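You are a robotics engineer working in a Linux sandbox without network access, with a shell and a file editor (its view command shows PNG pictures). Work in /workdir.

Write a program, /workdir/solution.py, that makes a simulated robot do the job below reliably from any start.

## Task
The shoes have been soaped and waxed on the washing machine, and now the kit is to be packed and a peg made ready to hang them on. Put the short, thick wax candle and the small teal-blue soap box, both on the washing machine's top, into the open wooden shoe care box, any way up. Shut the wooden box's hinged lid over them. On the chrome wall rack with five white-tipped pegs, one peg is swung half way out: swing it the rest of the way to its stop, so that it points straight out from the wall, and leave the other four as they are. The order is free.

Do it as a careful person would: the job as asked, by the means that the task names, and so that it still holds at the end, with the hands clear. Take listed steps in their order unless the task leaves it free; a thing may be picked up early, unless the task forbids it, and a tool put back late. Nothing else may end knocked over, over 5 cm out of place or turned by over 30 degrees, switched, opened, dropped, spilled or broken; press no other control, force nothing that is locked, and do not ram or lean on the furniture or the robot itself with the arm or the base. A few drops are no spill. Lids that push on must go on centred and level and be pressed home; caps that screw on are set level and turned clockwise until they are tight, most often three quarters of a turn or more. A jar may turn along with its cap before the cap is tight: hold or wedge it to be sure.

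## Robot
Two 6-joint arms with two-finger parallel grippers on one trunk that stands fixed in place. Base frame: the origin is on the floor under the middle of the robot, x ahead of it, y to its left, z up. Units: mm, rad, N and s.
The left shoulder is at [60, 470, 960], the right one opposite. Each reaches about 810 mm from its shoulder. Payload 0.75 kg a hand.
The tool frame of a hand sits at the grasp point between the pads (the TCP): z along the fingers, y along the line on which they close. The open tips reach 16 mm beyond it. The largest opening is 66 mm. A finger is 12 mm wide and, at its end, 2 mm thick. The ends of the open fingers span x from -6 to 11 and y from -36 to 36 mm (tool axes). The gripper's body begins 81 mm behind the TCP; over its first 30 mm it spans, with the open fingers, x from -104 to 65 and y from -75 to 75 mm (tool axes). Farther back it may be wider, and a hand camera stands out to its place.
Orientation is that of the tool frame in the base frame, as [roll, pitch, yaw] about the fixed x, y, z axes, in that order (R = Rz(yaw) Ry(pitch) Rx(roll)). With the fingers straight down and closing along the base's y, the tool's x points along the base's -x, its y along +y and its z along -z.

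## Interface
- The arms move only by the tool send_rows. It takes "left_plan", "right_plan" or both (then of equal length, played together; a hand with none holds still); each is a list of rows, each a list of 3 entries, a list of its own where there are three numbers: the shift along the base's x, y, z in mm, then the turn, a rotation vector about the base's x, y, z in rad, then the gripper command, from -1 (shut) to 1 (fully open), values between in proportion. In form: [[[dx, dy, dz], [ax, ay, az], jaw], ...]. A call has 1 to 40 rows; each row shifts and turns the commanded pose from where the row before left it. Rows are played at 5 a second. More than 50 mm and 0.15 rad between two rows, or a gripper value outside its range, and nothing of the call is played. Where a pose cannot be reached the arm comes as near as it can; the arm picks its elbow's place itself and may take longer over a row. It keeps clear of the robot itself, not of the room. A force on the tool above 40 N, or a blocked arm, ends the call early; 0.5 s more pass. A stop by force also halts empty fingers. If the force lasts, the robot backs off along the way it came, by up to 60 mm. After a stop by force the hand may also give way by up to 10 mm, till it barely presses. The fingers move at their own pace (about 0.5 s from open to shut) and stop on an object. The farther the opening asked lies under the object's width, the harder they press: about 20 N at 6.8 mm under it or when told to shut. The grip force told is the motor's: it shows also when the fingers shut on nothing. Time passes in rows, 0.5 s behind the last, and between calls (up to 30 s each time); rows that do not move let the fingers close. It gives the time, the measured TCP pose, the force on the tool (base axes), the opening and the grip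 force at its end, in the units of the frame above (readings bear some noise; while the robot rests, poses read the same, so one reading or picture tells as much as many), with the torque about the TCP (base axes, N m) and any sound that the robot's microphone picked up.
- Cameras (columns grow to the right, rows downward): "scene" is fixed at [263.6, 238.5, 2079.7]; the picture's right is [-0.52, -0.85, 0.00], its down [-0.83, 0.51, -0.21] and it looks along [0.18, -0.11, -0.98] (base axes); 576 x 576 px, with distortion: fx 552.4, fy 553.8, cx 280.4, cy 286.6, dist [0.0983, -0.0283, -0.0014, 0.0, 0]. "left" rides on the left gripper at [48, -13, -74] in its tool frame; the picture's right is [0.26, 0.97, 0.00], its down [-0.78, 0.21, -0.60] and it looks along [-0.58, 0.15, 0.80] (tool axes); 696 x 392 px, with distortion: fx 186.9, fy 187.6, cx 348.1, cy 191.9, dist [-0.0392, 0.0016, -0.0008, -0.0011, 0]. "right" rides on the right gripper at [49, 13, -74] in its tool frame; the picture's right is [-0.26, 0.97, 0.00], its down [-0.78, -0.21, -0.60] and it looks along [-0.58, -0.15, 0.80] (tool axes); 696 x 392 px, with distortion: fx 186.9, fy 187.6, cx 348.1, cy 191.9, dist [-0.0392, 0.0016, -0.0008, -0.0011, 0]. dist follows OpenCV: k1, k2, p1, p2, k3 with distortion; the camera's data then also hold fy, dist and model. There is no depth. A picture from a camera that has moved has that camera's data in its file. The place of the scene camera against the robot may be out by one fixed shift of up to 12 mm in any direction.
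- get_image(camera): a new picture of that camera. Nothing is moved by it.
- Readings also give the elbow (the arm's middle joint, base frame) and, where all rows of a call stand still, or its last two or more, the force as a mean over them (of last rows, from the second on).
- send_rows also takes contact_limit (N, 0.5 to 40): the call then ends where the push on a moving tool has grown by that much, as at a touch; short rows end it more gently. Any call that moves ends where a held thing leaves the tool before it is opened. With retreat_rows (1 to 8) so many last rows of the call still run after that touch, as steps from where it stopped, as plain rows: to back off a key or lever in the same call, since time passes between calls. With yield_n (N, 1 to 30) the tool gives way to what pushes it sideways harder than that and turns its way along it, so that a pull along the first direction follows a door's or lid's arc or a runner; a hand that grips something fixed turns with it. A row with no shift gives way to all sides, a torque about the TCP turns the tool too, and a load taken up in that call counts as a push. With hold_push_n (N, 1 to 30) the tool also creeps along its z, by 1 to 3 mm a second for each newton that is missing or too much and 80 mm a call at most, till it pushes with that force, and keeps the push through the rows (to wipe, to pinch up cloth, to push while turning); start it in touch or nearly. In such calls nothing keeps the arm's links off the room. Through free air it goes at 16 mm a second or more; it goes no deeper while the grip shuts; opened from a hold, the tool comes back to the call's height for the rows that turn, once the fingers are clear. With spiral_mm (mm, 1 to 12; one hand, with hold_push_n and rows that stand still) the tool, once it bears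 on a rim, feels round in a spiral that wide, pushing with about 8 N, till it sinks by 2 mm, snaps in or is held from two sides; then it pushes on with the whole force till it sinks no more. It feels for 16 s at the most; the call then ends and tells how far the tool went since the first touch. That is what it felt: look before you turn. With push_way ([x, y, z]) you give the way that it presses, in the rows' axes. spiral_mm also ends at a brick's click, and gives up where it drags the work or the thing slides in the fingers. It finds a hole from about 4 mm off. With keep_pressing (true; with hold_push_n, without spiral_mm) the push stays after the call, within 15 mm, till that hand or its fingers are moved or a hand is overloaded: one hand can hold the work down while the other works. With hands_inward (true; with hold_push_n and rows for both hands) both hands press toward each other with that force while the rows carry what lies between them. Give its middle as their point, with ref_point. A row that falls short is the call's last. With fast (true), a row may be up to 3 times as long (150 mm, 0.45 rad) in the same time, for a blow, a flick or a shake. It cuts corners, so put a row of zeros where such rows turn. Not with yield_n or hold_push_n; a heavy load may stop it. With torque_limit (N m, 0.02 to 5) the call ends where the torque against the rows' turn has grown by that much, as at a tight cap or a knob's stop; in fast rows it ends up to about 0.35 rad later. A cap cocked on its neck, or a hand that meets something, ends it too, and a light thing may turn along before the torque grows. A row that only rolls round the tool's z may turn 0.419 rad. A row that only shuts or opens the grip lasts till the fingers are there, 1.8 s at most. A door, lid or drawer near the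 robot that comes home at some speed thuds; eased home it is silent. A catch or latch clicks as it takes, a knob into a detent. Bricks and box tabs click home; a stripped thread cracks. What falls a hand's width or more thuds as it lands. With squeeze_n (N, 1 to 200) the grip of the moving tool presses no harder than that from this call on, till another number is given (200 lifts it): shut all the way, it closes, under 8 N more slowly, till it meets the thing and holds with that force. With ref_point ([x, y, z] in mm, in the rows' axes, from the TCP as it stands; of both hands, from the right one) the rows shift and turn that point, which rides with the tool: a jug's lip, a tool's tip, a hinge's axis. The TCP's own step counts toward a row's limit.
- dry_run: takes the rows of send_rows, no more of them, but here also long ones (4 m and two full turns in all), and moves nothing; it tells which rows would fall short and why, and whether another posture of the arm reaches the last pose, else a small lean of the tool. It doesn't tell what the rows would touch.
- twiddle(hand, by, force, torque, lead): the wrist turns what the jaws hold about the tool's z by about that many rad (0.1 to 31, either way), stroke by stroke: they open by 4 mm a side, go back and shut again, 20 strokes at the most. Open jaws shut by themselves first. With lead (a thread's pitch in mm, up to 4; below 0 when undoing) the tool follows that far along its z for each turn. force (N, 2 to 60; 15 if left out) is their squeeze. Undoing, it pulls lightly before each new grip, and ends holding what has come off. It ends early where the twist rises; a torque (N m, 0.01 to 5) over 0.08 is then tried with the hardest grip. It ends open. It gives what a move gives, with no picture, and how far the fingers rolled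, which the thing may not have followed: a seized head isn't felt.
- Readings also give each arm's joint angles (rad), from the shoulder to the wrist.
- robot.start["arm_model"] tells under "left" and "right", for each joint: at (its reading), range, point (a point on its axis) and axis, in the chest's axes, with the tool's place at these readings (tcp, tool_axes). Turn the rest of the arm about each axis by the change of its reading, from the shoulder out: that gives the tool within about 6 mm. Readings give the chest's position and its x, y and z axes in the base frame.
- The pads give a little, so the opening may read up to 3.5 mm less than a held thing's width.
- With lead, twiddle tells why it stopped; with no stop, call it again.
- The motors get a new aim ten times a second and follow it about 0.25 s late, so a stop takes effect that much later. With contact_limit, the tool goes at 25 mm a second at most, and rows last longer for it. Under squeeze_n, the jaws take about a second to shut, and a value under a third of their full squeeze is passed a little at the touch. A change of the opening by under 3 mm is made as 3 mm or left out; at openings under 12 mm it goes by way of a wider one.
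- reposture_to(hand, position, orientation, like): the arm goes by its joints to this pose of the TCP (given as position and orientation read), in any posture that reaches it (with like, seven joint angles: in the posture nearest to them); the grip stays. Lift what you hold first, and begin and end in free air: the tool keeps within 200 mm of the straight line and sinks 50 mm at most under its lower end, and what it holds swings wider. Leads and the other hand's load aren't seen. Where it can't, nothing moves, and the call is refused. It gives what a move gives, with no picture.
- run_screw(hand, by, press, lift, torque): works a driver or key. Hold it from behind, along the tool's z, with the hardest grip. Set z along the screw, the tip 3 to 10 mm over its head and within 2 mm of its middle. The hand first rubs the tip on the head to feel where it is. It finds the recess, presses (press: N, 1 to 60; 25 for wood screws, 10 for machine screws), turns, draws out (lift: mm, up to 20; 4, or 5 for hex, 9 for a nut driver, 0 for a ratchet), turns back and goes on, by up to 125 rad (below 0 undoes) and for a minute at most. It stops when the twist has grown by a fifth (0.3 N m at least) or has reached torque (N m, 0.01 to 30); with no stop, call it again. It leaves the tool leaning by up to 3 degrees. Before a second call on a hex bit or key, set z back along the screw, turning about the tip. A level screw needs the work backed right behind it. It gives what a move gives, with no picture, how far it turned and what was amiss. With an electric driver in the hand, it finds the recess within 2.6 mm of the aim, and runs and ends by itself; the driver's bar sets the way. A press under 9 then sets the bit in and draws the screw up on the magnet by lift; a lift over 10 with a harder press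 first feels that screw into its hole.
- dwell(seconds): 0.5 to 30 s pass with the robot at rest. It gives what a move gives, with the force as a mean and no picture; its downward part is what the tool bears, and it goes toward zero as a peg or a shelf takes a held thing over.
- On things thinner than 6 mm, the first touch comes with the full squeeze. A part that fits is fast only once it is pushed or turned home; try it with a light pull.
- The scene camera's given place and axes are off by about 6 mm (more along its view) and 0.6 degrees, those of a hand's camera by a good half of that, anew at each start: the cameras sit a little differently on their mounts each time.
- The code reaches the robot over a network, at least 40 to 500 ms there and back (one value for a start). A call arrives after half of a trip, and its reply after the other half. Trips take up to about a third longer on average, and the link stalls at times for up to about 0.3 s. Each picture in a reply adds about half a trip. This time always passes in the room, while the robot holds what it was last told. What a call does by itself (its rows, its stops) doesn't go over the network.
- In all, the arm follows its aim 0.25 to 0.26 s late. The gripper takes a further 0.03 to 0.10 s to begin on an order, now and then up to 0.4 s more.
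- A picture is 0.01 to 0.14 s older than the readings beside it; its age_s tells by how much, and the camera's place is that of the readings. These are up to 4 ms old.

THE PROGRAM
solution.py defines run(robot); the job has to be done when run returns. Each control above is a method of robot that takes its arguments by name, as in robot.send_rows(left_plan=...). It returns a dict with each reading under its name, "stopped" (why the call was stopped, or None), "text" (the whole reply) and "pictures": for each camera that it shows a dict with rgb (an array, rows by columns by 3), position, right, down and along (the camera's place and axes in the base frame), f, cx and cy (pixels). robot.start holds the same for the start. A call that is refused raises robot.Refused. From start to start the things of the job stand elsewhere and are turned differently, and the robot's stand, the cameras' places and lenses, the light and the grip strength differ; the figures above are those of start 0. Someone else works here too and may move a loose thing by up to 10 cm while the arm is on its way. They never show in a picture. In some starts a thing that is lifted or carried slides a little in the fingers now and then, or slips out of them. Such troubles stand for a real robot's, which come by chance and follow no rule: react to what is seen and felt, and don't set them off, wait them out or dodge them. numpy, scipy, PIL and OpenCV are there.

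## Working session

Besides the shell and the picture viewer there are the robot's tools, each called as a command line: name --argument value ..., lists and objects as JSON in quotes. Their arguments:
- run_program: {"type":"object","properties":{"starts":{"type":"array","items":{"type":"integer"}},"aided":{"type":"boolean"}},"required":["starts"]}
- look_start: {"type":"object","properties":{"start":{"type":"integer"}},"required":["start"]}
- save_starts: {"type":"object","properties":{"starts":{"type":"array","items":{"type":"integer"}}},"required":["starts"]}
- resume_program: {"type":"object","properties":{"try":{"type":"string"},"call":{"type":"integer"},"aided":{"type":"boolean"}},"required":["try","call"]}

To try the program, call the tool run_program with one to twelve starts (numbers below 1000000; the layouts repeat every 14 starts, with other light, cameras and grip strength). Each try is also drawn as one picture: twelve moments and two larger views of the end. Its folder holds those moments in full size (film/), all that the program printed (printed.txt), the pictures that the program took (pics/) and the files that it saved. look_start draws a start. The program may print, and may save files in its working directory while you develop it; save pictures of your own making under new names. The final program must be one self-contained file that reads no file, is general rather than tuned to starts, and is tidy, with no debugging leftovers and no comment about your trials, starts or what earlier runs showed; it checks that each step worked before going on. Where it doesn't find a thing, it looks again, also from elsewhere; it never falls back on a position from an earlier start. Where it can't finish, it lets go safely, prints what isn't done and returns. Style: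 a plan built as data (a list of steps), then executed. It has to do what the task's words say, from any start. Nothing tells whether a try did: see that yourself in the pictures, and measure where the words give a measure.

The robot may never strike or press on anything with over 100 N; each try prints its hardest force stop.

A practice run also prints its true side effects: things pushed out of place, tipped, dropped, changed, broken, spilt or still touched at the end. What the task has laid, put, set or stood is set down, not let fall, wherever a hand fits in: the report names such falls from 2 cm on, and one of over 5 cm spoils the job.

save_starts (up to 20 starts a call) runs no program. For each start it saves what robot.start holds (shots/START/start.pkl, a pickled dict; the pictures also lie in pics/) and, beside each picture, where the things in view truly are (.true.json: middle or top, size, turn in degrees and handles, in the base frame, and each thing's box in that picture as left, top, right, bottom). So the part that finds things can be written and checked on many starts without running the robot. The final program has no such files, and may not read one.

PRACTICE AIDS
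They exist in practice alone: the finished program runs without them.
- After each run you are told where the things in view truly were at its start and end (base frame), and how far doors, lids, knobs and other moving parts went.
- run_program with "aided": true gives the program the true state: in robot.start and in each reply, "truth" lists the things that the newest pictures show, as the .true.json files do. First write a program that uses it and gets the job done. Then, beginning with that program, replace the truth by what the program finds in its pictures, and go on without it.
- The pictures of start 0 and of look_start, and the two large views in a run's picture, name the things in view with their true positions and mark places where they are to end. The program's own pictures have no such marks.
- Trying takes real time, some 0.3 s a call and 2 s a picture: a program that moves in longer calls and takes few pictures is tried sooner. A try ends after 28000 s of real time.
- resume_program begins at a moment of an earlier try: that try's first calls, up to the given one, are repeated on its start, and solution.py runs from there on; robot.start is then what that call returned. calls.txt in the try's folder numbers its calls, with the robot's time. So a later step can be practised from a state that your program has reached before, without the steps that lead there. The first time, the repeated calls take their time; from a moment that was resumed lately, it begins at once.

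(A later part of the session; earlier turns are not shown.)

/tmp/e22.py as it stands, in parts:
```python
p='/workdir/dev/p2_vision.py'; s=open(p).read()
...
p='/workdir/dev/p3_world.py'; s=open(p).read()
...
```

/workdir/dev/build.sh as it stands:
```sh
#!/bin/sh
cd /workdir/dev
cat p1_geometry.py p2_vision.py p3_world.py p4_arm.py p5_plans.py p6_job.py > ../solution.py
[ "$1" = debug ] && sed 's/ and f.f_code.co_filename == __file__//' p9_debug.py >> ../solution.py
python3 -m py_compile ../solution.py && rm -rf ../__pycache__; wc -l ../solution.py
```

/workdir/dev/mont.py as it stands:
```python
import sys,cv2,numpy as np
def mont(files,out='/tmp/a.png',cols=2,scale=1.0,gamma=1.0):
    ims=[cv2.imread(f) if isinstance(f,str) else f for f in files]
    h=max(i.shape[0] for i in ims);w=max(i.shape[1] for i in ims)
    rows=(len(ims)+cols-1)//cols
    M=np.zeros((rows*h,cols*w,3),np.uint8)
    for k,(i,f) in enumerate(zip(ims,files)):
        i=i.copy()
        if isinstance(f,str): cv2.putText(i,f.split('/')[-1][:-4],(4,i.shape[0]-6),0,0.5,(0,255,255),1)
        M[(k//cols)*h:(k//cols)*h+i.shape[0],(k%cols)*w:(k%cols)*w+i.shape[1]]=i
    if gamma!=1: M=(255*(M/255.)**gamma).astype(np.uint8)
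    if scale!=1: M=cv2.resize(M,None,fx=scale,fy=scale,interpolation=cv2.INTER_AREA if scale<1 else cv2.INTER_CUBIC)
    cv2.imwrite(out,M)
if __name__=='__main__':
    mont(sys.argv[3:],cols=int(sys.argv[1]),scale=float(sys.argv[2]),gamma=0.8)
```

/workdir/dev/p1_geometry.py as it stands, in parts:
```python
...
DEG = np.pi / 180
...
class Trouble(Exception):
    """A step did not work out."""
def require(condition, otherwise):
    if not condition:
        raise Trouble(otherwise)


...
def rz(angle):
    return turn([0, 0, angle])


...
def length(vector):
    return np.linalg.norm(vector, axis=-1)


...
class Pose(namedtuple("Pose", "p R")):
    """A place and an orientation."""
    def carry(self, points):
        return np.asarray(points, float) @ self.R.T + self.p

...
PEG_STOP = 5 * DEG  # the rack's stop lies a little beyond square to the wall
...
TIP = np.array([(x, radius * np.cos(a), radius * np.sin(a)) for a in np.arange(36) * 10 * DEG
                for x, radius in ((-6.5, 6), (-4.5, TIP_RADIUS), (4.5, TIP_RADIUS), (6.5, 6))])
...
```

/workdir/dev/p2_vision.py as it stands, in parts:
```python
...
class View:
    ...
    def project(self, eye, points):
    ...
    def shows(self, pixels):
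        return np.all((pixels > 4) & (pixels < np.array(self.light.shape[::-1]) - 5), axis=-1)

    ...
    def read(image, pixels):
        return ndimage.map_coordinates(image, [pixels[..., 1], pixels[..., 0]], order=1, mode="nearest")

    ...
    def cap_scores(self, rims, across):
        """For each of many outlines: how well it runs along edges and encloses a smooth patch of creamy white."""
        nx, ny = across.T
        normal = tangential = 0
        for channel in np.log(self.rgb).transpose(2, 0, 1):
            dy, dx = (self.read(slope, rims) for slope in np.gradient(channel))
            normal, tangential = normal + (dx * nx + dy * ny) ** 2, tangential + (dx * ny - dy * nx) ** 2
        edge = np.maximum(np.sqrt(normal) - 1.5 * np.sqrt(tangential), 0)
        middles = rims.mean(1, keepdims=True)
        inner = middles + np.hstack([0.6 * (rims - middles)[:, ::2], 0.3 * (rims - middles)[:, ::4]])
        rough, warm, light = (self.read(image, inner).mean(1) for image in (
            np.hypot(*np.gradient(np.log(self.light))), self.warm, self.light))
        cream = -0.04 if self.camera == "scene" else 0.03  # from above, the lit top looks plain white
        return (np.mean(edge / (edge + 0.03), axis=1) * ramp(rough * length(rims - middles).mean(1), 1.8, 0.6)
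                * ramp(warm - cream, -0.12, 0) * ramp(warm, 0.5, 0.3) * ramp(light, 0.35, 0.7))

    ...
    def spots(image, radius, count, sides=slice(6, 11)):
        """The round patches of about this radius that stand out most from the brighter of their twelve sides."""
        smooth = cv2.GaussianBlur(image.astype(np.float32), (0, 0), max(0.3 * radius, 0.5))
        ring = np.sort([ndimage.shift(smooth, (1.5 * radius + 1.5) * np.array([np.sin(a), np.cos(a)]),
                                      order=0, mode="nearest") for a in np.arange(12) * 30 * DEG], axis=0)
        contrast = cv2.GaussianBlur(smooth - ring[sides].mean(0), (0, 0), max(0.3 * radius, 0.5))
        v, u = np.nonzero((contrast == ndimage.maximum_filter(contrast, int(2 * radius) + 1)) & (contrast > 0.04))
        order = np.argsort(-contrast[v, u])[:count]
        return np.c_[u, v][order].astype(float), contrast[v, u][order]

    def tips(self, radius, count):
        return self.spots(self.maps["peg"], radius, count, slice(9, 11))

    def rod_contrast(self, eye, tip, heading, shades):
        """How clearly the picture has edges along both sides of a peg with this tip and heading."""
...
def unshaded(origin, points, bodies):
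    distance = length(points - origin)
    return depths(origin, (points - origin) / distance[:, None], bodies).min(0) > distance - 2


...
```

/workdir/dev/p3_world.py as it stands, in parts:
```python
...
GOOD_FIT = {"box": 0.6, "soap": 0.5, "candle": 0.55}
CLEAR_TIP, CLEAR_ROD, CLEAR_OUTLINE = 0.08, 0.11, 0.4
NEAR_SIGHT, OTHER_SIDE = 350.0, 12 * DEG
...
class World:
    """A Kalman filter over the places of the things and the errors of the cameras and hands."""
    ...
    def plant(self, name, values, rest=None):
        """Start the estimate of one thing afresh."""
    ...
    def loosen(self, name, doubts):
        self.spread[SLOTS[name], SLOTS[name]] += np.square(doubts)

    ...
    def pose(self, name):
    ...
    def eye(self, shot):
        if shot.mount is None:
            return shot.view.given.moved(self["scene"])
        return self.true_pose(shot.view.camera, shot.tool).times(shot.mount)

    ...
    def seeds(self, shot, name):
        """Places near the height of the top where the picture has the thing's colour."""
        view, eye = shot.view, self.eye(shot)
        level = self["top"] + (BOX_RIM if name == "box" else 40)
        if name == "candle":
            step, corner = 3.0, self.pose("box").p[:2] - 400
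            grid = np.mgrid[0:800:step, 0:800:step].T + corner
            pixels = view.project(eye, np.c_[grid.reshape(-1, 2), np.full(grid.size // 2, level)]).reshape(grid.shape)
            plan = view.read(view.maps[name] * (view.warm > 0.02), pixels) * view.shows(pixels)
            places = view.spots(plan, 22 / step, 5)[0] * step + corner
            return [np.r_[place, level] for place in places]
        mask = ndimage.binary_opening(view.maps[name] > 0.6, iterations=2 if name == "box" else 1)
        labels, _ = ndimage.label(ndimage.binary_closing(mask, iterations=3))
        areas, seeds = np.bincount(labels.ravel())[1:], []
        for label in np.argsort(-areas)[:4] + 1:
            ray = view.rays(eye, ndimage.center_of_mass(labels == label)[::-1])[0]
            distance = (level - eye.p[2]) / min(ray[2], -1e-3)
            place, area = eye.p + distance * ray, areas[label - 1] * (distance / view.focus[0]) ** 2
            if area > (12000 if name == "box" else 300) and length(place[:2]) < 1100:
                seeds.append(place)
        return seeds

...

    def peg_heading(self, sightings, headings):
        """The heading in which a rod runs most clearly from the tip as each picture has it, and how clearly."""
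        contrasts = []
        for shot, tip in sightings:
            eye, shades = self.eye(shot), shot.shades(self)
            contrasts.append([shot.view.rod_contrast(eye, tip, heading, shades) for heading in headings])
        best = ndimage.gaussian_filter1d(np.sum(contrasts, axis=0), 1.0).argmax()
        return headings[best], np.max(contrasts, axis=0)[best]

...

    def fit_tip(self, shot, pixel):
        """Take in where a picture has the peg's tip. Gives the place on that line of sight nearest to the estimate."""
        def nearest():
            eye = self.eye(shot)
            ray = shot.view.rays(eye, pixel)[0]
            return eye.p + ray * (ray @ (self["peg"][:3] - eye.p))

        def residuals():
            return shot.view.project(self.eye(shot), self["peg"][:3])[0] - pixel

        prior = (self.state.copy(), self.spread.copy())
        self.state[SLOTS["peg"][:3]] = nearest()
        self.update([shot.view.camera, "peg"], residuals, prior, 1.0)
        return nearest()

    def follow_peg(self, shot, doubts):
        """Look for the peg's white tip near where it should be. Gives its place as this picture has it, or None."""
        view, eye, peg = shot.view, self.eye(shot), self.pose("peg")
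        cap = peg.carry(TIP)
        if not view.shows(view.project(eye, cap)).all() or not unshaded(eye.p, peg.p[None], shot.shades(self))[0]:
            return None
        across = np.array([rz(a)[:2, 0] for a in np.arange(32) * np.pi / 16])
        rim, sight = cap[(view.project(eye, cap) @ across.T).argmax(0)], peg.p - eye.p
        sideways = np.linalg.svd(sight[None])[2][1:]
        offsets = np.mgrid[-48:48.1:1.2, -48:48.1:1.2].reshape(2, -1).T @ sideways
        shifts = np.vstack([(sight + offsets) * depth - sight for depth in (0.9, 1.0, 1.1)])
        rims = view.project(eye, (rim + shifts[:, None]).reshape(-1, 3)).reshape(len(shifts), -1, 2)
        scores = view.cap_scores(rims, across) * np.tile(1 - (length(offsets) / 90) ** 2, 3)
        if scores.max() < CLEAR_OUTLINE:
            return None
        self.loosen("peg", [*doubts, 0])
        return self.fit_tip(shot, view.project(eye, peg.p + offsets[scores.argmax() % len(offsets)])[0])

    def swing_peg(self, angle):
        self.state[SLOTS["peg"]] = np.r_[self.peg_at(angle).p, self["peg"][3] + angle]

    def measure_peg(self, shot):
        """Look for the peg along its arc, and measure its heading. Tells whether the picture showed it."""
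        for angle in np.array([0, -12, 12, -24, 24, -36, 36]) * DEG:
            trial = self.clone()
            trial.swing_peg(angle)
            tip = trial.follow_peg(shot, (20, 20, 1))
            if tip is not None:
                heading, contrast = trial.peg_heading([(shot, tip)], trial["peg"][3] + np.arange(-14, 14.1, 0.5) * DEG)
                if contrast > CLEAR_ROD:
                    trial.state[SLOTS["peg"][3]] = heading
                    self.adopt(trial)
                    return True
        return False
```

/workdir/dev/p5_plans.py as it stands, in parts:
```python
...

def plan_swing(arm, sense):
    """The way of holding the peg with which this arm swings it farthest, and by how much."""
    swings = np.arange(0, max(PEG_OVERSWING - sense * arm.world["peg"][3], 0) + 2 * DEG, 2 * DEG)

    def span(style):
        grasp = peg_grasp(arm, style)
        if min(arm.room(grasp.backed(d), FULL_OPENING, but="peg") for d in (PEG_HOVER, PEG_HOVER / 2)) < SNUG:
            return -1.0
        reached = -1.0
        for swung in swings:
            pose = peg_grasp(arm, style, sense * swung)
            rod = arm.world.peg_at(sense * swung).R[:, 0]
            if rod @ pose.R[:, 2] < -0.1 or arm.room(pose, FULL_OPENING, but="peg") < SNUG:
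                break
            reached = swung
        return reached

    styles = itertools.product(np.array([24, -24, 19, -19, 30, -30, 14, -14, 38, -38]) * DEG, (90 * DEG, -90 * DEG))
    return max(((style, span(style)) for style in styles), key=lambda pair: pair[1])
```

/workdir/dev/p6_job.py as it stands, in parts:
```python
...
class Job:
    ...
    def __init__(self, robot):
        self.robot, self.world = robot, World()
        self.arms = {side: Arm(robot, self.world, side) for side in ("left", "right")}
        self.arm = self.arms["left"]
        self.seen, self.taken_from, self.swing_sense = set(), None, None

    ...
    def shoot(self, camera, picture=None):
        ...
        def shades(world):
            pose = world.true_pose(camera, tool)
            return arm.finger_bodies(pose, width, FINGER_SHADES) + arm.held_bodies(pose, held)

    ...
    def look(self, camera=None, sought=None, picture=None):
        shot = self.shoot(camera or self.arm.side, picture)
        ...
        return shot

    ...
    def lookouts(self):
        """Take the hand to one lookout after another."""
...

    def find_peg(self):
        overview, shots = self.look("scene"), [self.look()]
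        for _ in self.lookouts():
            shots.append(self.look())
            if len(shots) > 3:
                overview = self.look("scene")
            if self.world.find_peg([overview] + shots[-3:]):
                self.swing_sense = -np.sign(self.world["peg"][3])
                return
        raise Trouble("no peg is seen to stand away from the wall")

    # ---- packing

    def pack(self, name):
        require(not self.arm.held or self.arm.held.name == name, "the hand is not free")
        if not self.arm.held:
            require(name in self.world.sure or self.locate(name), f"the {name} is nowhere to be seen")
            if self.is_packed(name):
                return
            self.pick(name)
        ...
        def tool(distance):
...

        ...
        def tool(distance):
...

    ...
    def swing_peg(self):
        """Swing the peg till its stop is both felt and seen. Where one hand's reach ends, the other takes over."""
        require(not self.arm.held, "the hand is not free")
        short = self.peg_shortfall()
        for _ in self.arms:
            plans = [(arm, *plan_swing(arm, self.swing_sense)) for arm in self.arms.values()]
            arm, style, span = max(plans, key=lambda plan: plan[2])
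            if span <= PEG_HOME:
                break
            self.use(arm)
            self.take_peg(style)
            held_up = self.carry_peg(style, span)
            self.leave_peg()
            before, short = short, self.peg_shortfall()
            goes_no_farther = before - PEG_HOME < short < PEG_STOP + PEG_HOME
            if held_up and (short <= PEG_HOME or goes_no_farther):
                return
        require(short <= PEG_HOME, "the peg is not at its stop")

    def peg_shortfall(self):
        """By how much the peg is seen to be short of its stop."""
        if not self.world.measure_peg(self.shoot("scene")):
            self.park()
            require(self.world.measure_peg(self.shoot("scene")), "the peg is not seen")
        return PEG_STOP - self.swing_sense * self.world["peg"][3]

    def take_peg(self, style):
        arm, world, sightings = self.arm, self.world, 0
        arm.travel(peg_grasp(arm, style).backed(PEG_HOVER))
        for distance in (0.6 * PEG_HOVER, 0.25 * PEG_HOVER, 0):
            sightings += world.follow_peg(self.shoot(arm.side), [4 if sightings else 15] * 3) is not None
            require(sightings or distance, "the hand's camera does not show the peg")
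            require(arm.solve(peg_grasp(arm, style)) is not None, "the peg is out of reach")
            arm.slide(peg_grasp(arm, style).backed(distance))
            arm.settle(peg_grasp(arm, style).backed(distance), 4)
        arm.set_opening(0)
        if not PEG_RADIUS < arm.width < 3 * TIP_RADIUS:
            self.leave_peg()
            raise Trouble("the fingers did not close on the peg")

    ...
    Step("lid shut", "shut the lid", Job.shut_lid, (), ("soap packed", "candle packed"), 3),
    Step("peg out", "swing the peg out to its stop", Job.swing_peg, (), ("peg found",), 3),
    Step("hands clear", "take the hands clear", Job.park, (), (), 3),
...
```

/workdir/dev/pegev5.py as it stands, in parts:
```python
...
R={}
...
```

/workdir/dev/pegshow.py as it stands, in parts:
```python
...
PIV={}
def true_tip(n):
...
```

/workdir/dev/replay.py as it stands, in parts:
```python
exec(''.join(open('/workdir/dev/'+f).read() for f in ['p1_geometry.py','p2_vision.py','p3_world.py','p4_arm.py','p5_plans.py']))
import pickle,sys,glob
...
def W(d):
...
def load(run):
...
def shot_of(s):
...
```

View /tmp/a.png

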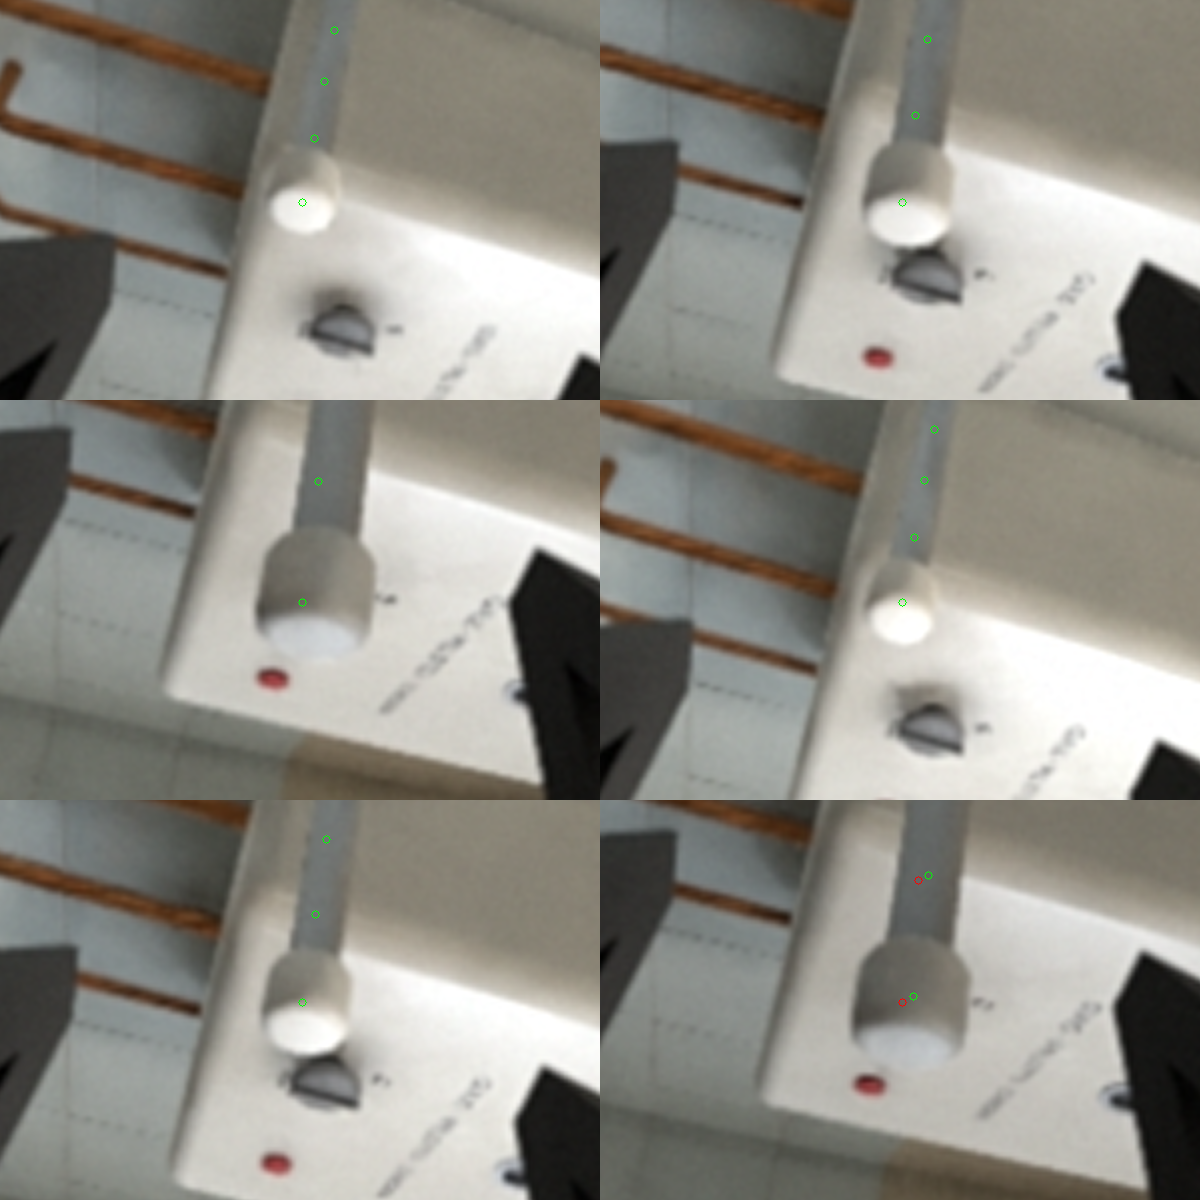

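```bash
cd /workdir/dev; cat > pegev6.py <<'E'
from replay import *
import os
def parts(self,rims,across):
    nx, ny = across.T
    normal = tangential = 0
    for channel in np.log(self.rgb).transpose(2, 0, 1):
        dy, dx = (self.read(slope, rims) for slope in np.gradient(channel))
        normal, tangential = normal + (dx * nx + dy * ny) ** 2, tangential + (dx * ny - dy * nx) ** 2
    edge = np.maximum(np.sqrt(normal) - 1.5 * np.sqrt(tangential), 0)
    middles = rims.mean(1, keepdims=True)
    inner = middles + np.hstack([0.6 * (rims - middles)[:, ::2], 0.3 * (rims - middles)[:, ::4]])
    rough, warm, light = (self.read(image, inner).mean(1) for image in (np.hypot(*np.gradient(np.log(self.light))), self.warm, self.light))
    return np.c_[np.mean(edge / (edge + 0.03), axis=1), rough * length(rims - middles).mean(1), warm, light]
out=[]
for d in sorted(glob.glob('/workdir/runs/01[1-4]*')+glob.glob('/workdir/runs/02[023]*')):
    if not os.path.exists(d+'/shots.pkl') or d[-11:] in('023_start82','023_start87'): continue
    S=pickle.load(open(d+'/shots.pkl','rb'))
    for s in S:
        if s['camera']!='scene' and 'after' not in s and 'peg' in s['world']['known']:
            shot,w=shot_of(s); view,eye,peg=shot.view,w.eye(shot),w.pose('peg')
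            if length(eye.p-peg.p)>260 or shot.tool.R[2,2]<-0.5: continue
            cap=peg.carry(TIP)
            if not view.shows(view.project(eye, cap)).all() or not unshaded(eye.p, peg.p[None], shot.shades(w))[0]: print(d,s['n'],'hidden'); continue
            across = np.array([rz(a)[:2, 0] for a in np.arange(32) * np.pi / 16])
            rim, sight = cap[(view.project(eye, cap) @ across.T).argmax(0)], peg.p - eye.p
            sideways = np.linalg.svd(sight[None])[2][1:]
            offsets = np.mgrid[-48:48.1:1.2, -48:48.1:1.2].reshape(2, -1).T @ sideways
            shifts = np.vstack([(sight + offsets) * depth - sight for depth in (0.9, 1.0, 1.1)])
            rims = view.project(eye, (rim + shifts[:, None]).reshape(-1, 3)).reshape(len(shifts), -1, 2)
            out.append(dict(name=f"{os.path.basename(d)} {s['n']} {s['camera'][0]} d{length(sight):.0f} h{w['peg'][3]/DEG:.0f}",P=parts(view,rims,across).astype(np.float32),off=offsets.astype(np.float32)))
pickle.dump(out,open('/tmp/capset.pkl','wb')); print(len(out))
E
time python3 pegev6.py; cat > /tmp/show2.py <<'E'
import pickle,numpy as np
np.set_printoptions(precision=2,suppress=True,linewidth=220)
L=lambda v:np.linalg.norm(v,axis=-1)
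def ramp(x,a,b): return np.clip((x-a)/(b-a),0,1)
D=pickle.load(open('/tmp/capset.pkl','rb'))
def old(P): return P[:,0]*ramp(P[:,1],1.8,.6)*ramp(P[:,2]-.03,-.12,0)*ramp(P[:,2],.5,.3)*ramp(P[:,3],.35,.7)
rows=[]
for d in D:
    off=np.tile(d['off'],(3,1)); sc=old(d['P'])*(1-(L(off)/90)**2); b=sc.argmax(); far=L(off-off[b])>9; b2=np.flatnonzero(far)[sc[far].argmax()]
    rows.append((sc[b],f"{d['name']} best {sc[b]:.2f} off{L(off[b]):.0f} {d['P'][b]} second {sc[b2]:.2f} off{L(off[b2]):.0f} {d['P'][b2]}",sc[b2]))
for r in sorted(rows)[:20]: print(r[1])
print()
for r in sorted(rows,key=lambda r:-r[2])[:10]: print(r[1])
E
python3 /tmp/show2.py
```

```text
186
023_start81 100 l d183 h-0 best 0.26 off12 [ 0.37  0.2  -0.01  0.73] second 0.22 off2 [ 0.47  0.44 -0.03  1.21]
023_start81 110 l d182 h-0 best 0.27 off11 [ 0.38  0.35 -0.    0.76] second 0.20 off23 [0.39 0.7  0.05 0.56]
023_start81 103 l d139 h-0 best 0.32 off1 [ 0.66  0.66 -0.03  1.1 ] second 0.25 off32 [0.29 0.42 0.03 1.19]
023_start81 113 l d140 h-0 best 0.35 off1 [ 0.61  0.6  -0.02  1.13] second 0.26 off23 [0.42 0.67 0.05 0.6 ]
020_start60 94 r d186 h-5 best 0.37 off34 [ 0.64  0.3  -0.01  1.36] second 0.25 off32 [0.35 0.38 0.01 0.91]
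023_start81 105 l d105 h-0 best 0.40 off3 [ 0.54  0.6  -0.    0.83] second 0.25 off34 [0.31 0.65 0.09 0.94]
023_start81 115 l d105 h-0 best 0.40 off2 [0.53 0.59 0.   0.78] second 0.27 off37 [0.33 0.48 0.11 0.92]
023_start77 142 r d99 h4 best 0.42 off1 [ 0.6   0.35 -0.01  1.34] second 0.26 off17 [0.35 0.52 0.   0.81]
023_start86 105 r d183 h3 best 0.42 off3 [ 0.61  0.31 -0.01  1.32] second 0.25 off20 [0.29 0.42 0.02 0.85]
011_start31 118 r d92 h2 best 0.42 off3 [ 0.6   0.51 -0.01  1.28] second 0.24 off17 [0.29 0.59 0.01 0.83]
020_start60 97 r d142 h-5 best 0.42 off31 [ 0.72  0.43 -0.01  1.34] second 0.28 off34 [0.41 0.58 0.01 0.89]
012_start49 79 l d90 h-46 best 0.42 off1 [0.42 0.49 0.09 1.03] second 0.36 off22 [0.38 0.15 0.07 0.8 ]
023_start77 140 r d135 h4 best 0.43 off2 [ 0.71  0.39 -0.02  1.29] second 0.21 off15 [0.26 0.51 0.01 0.82]
011_start31 116 r d129 h2 best 0.43 off1 [ 0.65  0.5  -0.01  1.25] second 0.26 off18 [0.31 0.49 0.01 0.82]
011_start44 85 l d94 h-45 best 0.43 off2 [0.43 0.46 0.1  1.02] second 0.37 off22 [0.4  0.21 0.08 0.84]
023_start86 108 r d138 h3 best 0.43 off2 [ 0.59  0.36 -0.    1.33] second 0.25 off18 [0.28 0.51 0.02 0.75]
023_start77 137 r d181 h4 best 0.44 off8 [ 0.71  0.37 -0.01  1.25] second 0.24 off24 [0.3  0.58 0.01 0.74]
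011_start31 113 r d174 h2 best 0.45 off8 [ 0.64  0.39 -0.    1.27] second 0.26 off37 [0.42 0.43 0.   0.86]
014_start73 120 r d134 h2 best 0.45 off1 [ 0.69  0.5  -0.01  1.24] second 0.26 off46 [0.41 0.44 0.01 0.84]
014_start60 133 l d135 h-44 best 0.46 off4 [0.46 0.4  0.05 0.89] second 0.38 off14 [0.46 0.77 0.03 1.1 ]

012_start58 69 l d94 h-45 best 0.54 off2 [0.54 0.34 0.11 0.89] second 0.44 off27 [0.49 0.35 0.08 0.82]
014_start60 135 l d102 h-44 best 0.47 off1 [0.48 0.59 0.03 0.82] second 0.38 off27 [0.42 0.6  0.06 0.96]
014_start60 133 l d135 h-44 best 0.46 off4 [0.46 0.4  0.05 0.89] second 0.38 off14 [0.46 0.77 0.03 1.1 ]
023_start86 72 l d91 h-45 best 0.53 off1 [0.53 0.3  0.09 1.  ] second 0.37 off16 [0.39 0.43 0.05 0.82]
011_start44 85 l d94 h-45 best 0.43 off2 [0.43 0.46 0.1  1.02] second 0.37 off22 [0.4  0.21 0.08 0.84]
013_start1 95 l d173 h-42 best 0.49 off32 [0.56 0.3  0.07 1.15] second 0.36 off23 [0.47 0.24 0.01 0.78]
011_start45 80 l d90 h-45 best 0.66 off1 [0.66 0.5  0.1  0.84] second 0.36 off37 [0.43 0.49 0.16 0.81]
012_start45 82 l d90 h-45 best 0.57 off2 [0.57 0.53 0.1  0.85] second 0.36 off36 [0.43 0.32 0.15 0.83]
012_start49 79 l d90 h-46 best 0.42 off1 [0.42 0.49 0.09 1.03] second 0.36 off22 [0.38 0.15 0.07 0.8 ]
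023_start85 108 l d90 h-30 best 0.65 off2 [0.65 0.36 0.09 0.85] second 0.35 off18 [0.37 0.12 0.07 0.81]
real	0m57.328s
user	1m15.761s
sys	0m0.791s
```

```bash
cat > /tmp/show3.py <<'E'
import pickle,numpy as np
np.set_printoptions(precision=2,suppress=True,linewidth=220)
L=lambda v:np.linalg.norm(v,axis=-1)
def ramp(x,a,b): return np.clip((x-a)/(b-a),0,1)
D=pickle.load(open('/tmp/capset.pkl','rb'))
def score(P,cream,width): return P[:,0]*ramp(P[:,1],1.8,.6)*ramp(P[:,2]-cream,-width,0)*ramp(P[:,2],.5,.3)*ramp(P[:,3],.35,.7)
ref=[]
for d in D:
    off=np.tile(d['off'],(3,1)); sc=score(d['P'],.03,.12)*(1-(L(off)/90)**2)
    if sc.max()<0.3: sc=sc*(L(off)<5)
    ref.append(off[sc.argmax()])
for cream,width in((.03,.12),(.03,.2),(.03,.3),(0,.12),(-.02,.08),(-.02,.12),(-.04,.12)):
    T,F,N=[],[],[]
    for d,r in zip(D,ref):
        off=np.tile(d['off'],(3,1)); sc=score(d['P'],cream,width)*(1-(L(off)/90)**2); far=L(off-r)>9
        T.append(sc[~far].max()); F.append(sc[far].max())
    T,F=np.array(T),np.array(F)
    print(cream,width,'true',np.sort(T)[:12],'false',np.sort(F)[-6:],'margin',np.sort(T-F)[:8])
E
python3 /tmp/show3.py
```

```text
0.03 0.12 true [0.21 0.22 0.32 0.35 0.37 0.4  0.4  0.42 0.42 0.42 0.42 0.42] false [0.36 0.37 0.37 0.38 0.38 0.44] margin [-0.06 -0.03  0.06  0.07  0.07  0.08  0.09  0.09]
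0.03 0.2 true [0.28 0.32 0.42 0.43 0.44 0.44 0.45 0.45 0.45 0.46 0.46 0.47] false [0.38 0.39 0.39 0.39 0.4  0.44] margin [-0.03  0.02  0.06  0.07  0.08  0.09  0.09  0.1 ]
0.03 0.3 true [0.32 0.37 0.42 0.43 0.46 0.46 0.47 0.48 0.48 0.48 0.49 0.49] false [0.42 0.42 0.44 0.44 0.44 0.44] margin [-0.02  0.05  0.06  0.06  0.06  0.07  0.08  0.09]
0 0.12 true [0.3  0.34 0.42 0.43 0.46 0.46 0.47 0.48 0.49 0.49 0.49 0.5 ] false [0.43 0.44 0.44 0.44 0.45 0.45] margin [-0.06 -0.01  0.04  0.04  0.06  0.07  0.09  0.1 ]
-0.02 0.08 true [0.35 0.39 0.42 0.43 0.46 0.46 0.48 0.49 0.49 0.49 0.5  0.51] false [0.47 0.49 0.49 0.49 0.51 0.52] margin [-0.02  0.01  0.03  0.04  0.04  0.04  0.04  0.06]
-0.02 0.12 true [0.36 0.42 0.42 0.43 0.46 0.46 0.48 0.49 0.49 0.49 0.5  0.51] false [0.48 0.49 0.49 0.51 0.52 0.52] margin [-0.01  0.    0.02  0.04  0.04  0.04  0.04  0.06]
-0.04 0.12 true [0.39 0.42 0.43 0.46 0.46 0.47 0.48 0.49 0.49 0.49 0.5  0.51] false [0.51 0.51 0.52 0.52 0.53 0.54] margin [-0.04 -0.04 -0.01  0.    0.02  0.04  0.04  0.04]
```

```bash
cd /workdir/dev; cat > /tmp/e31.py <<'E'
def sub(f,a,b):
    s=open(f).read(); assert s.count(a)==1,(f,a,s.count(a)); open(f,'w').write(s.replace(a,b))
def between(f,a,b,new):
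    s=open(f).read(); i=s.index(a); j=s.index(b,i); open(f,'w').write(s[:i]+new+s[j:])
between('p3_world.py',"    def peg_heading(self","    def fit_tip(self",'''    def peg_heading(self, shot, tip, headings):
        """The heading in which the picture has a rod running most clearly from the tip, and how clearly."""
        eye, shades = self.eye(shot), shot.shades(self)
        contrasts = [shot.view.rod_contrast(eye, tip, heading, shades) for heading in headings]
        best = ndimage.gaussian_filter1d(contrasts, 1.0).argmax()
        return headings[best], contrasts[best]

    def match_tip(self, shot, peg, reach):
        """Slide the outline of the peg's tip about a pose. Gives the best score and the place where it has it."""
        view, eye, cap = shot.view, self.eye(shot), peg.carry(TIP)
        if not view.shows(view.project(eye, cap)).all() or not unshaded(eye.p, peg.p[None], shot.shades(self))[0]:
            return 0.0, peg.p
        across = np.array([rz(a)[:2, 0] for a in np.arange(32) * np.pi / 16])
        rim, sight = cap[(view.project(eye, cap) @ across.T).argmax(0)], peg.p - eye.p
        sideways = np.linalg.svd(sight[None])[2][1:]
        offsets = np.mgrid[-reach:reach + 0.1:1.2, -reach:reach + 0.1:1.2].reshape(2, -1).T @ sideways
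        shifts = np.vstack([(sight + offsets) * depth - sight for depth in (0.9, 1.0, 1.1)])
        rims = view.project(eye, (rim + shifts[:, None]).reshape(-1, 3)).reshape(len(shifts), -1, 2)
        scores = view.cap_scores(rims, across) * np.tile(1 - (length(offsets) / 90) ** 2, 3)
        return scores.max(), peg.p + offsets[scores.argmax() % len(offsets)]

    def find_peg(self, shots):
        """Look for a white tip that the first picture and two more agree on, on a rod that stands off the wall."""
        bundles = [(shot, self.eye(shot).p, shot.view.rays(self.eye(shot), pixels))
                   for shot in shots for pixels in [shot.view.tips()] if len(pixels)]
        tips = []
        for (_, a, rays_a), (_, b, rays_b) in itertools.combinations(bundles, 2):
            for ray_a, ray_b in itertools.product(rays_a, rays_b):
                far_a, far_b = np.linalg.lstsq(np.c_[ray_a, -ray_b], b - a, rcond=None)[0]
                one, other = a + far_a * ray_a, b + far_b * ray_b
                if (min(far_a, far_b) > 80 and ray_a @ ray_b < 0.9 and length(one - other) < 22
                        and 150 < one[2] - self["top"] < 600 and 300 < one[0] < 800
                        and all(length(one - tip) > 12 for tip in tips)):
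                    tips.append((one + other) / 2)
        pegs = []
        for tip in tips:
            spots = [(shot, min(origin + rays * (rays @ (tip - origin))[:, None], key=lambda p: length(p - tip)))
                     for shot, origin, rays in bundles]
            spots = [(shot, spot) for shot, spot in spots if length(spot - tip) < 20]
            matches = [(shot, *self.match_tip(shot, Pose(spot, np.eye(3)), 6)) for shot, spot in spots if spots[2:]]
            matches = [(shot, score, spot) for shot, score, spot in matches if score > CLEAR_OUTLINE]
            if len(matches) >= 3 and matches[0][0] is shots[0]:
                heading, contrast = self.peg_heading(shots[0], matches[0][2], np.arange(-96, 97) * DEG)
                if contrast > CLEAR_ROD and abs(heading) < 70 * DEG:
                    support = sum(score - 0.01 * length(spot - tip) for _, score, spot in matches)
                    sightings = [(shot, shot.view.project(self.eye(shot), spot)[0]) for shot, _, spot in matches]
                    pegs.append((support, np.r_[tip, heading], sightings))
        if pegs:
            _, values, sightings = max(pegs, key=lambda peg: peg[0])
            self.plant("peg", values)
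            for shot, pixel in sightings:
                self.fit_tip(shot, pixel)
        return bool(pegs)

''')
between('p3_world.py','''        view, eye, peg = shot.view, self.eye(shot), self.pose("peg")''',"    def swing_peg(self, angle)",'''        score, tip = self.match_tip(shot, self.pose("peg"), 48)
        if score < CLEAR_OUTLINE:
            return None
        self.loosen("peg", [*doubts, 0])
        return self.fit_tip(shot, shot.view.project(self.eye(shot), tip)[0])

''')
sub('p3_world.py','trial.peg_heading([(shot, tip)], trial','trial.peg_heading(shot, tip, trial')
sub('p3_world.py','CLEAR_TIP, CLEAR_ROD, CLEAR_OUTLINE = 0.08, 0.11, 0.4','CLEAR_ROD, CLEAR_OUTLINE = 0.11, 0.4')
sub('p2_vision.py','''    def tips(self, radius, count):
        return self.spots(self.maps["peg"], radius, count, slice(9, 11))''','''    def tips(self):
        """The small white spots that could be tips of pegs."""
        return np.vstack([self.spots(self.maps["peg"], radius, 14, slice(9, 11)) for radius in (2.8, 4.2)])''')
sub('p2_vision.py','''        order = np.argsort(-contrast[v, u])[:count]
        return np.c_[u, v][order].astype(float), contrast[v, u][order]''','''        return np.c_[u, v][np.argsort(-contrast[v, u])[:count]].astype(float)''')
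sub('p3_world.py','view.spots(plan, 22 / step, 5)[0] * step','view.spots(plan, 22 / step, 5) * step')
sub('p2_vision.py','ramp(warm - cream, -0.12, 0)','ramp(warm - cream, -0.2, 0)')
between('p6_job.py',"    def find_peg(self):","    # ---- packing",'''    def find_peg(self):
        overview, shots = self.look("scene"), []
        for _ in self.lookouts():
            shots.append(self.look())
            if len(shots) > 2:
                overview = self.look("scene")
            if self.world.find_peg([overview] + shots[-3:]):
                heading = self.world["peg"][3]
                if not self.swing_sense or abs(heading) > 3 * PEG_STOP:
                    self.swing_sense = -np.sign(heading)
                return
        raise Trouble("no peg is seen to stand away from the wall")

''')
sub('p6_job.py','''            require(self.world.measure_peg(self.shoot("scene")), "the peg is not seen")
''','''            if not self.world.measure_peg(self.shoot("scene")):
                self.find_peg()
''')
sub('p6_job.py','''            require(sightings or distance, "the hand's camera does not show the peg")
''','''            if not (sightings or distance):
                self.blind_styles.add(style)
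                self.find_peg()
                raise Trouble("the hand's camera did not show the peg where it was expected")
''')
sub('p6_job.py','self.seen, self.taken_from, self.swing_sense = set(), None, None','self.seen, self.taken_from = set(), None\n        self.swing_sense, self.blind_styles = None, set()')
sub('p6_job.py','plan_swing(arm, self.swing_sense))','plan_swing(arm, self.swing_sense, self.blind_styles))')
sub('p6_job.py','''Job.swing_peg, (), ("peg found",), 3)''','''Job.swing_peg, (), ("peg found",), 4)''')
sub('p5_plans.py','def plan_swing(arm, sense):','def plan_swing(arm, sense, shunned):')
sub('p5_plans.py','for style in styles), key','for style in styles if style not in shunned), key')
E
cp -r /workdir/dev /tmp/dev_bak31; python3 /tmp/e31.py && ./build.sh debug
cat > pegev7.py <<'E'
from replay import *
from pegshow import true_tip
import time
D=pickle.load(open('/tmp/pegset2.pkl','rb')); E=[]
oh=World.peg_heading
def ph(self,shot,tip,H):
    r=oh(self,shot,tip,H); LOG.append((tip,r[0]/DEG,r[1])); return r
World.peg_heading=ph
for n,(d,S) in sorted(D.items()):
    sc=[s for s in S if s['camera']=='scene']; hs=[s for s in S if s['camera']!='scene']
    far=[hs[0]]
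    for s in hs:
        if all(length(s['tool'][0]-o['tool'][0])>40 for o in far): far.append(s)
    far=far[1:]
    if n==82: far=hs[-2:]
    w=W(S[-1]['after']); shots=[shot_of(s)[0] for s in [sc[1]]+far[-3:]]; LOG=[]; t=time.time()
    ok=w.find_peg(shots); e=w['peg'][:3]-true_tip(n); E.append(length(e))
    odd=[(a.round(0),round(h),round(c,2)) for a,h,c in LOG if length(a-true_tip(n))>30 and abs(h)<80]
    if not ok or length(e)>12 or abs(w['peg'][3]/DEG+45)>2.5 or odd or n in(82,87): print(d,ok,e,round(w['peg'][3]/DEG),odd,f'{time.time()-t:.1f}s')
print(np.percentile(E,[50,90,100]))
E
time python3 pegev7.py
```

```text
1604 ../solution.py
019_start15 True [-7.5 -6.1  9.1] -45 [] 0.5s
009_start19 True [ -6.  -10.8  10.6] -45 [] 0.7s
009_start20 True [-9.2 -9.3  6.3] -46 [] 0.5s
011_start31 True [-11.7 -10.5  10. ] -45 [] 1.5s
012_start45 True [ -5.3 -10.    4.3] -46 [] 0.5s
011_start47 True [ -8.6 -11.2  11.1] -45 [] 0.5s
014_start61 True [ -6.4 -13.6   8.6] -45 [] 0.5s
014_start62 True [-2.1 -6.6  7.7] -44 [(array([ 753.,  294., 1268.]), 65, 0.03)] 0.9s
020_start68 True [-5.6 -9.7  7.6] -44 [] 0.6s
014_start73 True [-7.2 -4.6  7.4] -44 [(array([ 550.,  146., 1193.]), -44, 0.3)] 0.8s
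022_start75 True [-4.3 -5.7 10.4] -44 [] 0.5s
022_start76 True [-7.5 -6.9  7.8] -45 [] 0.9s
023_start82 True [-1.5 -5.2  4. ] -45 [] 0.8s
023_start85 True [-5.7 -2.5 11.3] -44 [] 0.9s
023_start87 True [-7.6 -5.2  7.4] -44 [] 1.6s
[ 7.2 13.1 18.6]
real	0m50.589s
user	0m49.648s
sys	0m0.934s
```

```bash
cd /workdir/dev; cat > /tmp/e32.py <<'E'
def sub(f,a,b):
    s=open(f).read(); assert s.count(a)==1,(f,a,s.count(a)); open(f,'w').write(s.replace(a,b))
def between(f,a,b,new):
    s=open(f).read(); i=s.index(a); j=s.index(b,i); open(f,'w').write(s[:i]+new+s[j:])
between('p3_world.py',"            spots = [(shot, min(origin","            if len(matches) >= 3",'''            matches = []
            for shot, origin, rays in bundles:
                spots = origin + rays * (rays @ (tip - origin))[:, None]
                spot = spots[length(spots - tip).argmin()]
                score, spot = self.match_tip(shot, Pose(spot, np.eye(3)), 6) if length(spot - tip) < 20 else (0, spot)
                if score > CLEAR_OUTLINE:
                    matches.append((shot, score, spot))
''')
E
python3 /tmp/e32.py; ./build.sh debug; python3 pegev7.py | tail -4; ls /tmp/pegset.pkl && python3 pegev.py | head -8; awk 'length>120' p[1-6]*.py | head
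```

```text
1606 ../solution.py
023_start82 True [-1.5 -5.2  4. ] -45 [] 0.8s
023_start85 True [-5.7 -2.5 11.3] -44 [] 1.0s
023_start87 True [-7.6 -5.2  7.4] -44 [] 2.1s
[ 7.2 13.1 18.6]
/tmp/pegset.pkl
106
013_start1 93 now45 best0.53 off14 second0.51 off4
014_start61 87 now45 best0.56 off8 second0.33 off20
011_start44 78 now45 best0.58 off5 second0.38 off40
009_start15 72 now45 best0.58 off4 second0.34 off14
010_start27 72 now45 best0.58 off1 second0.39 off21
011_start41 76 now45 best0.60 off2 second0.39 off17
012_start53 75 now45 best0.61 off6 second0.40 off22
```

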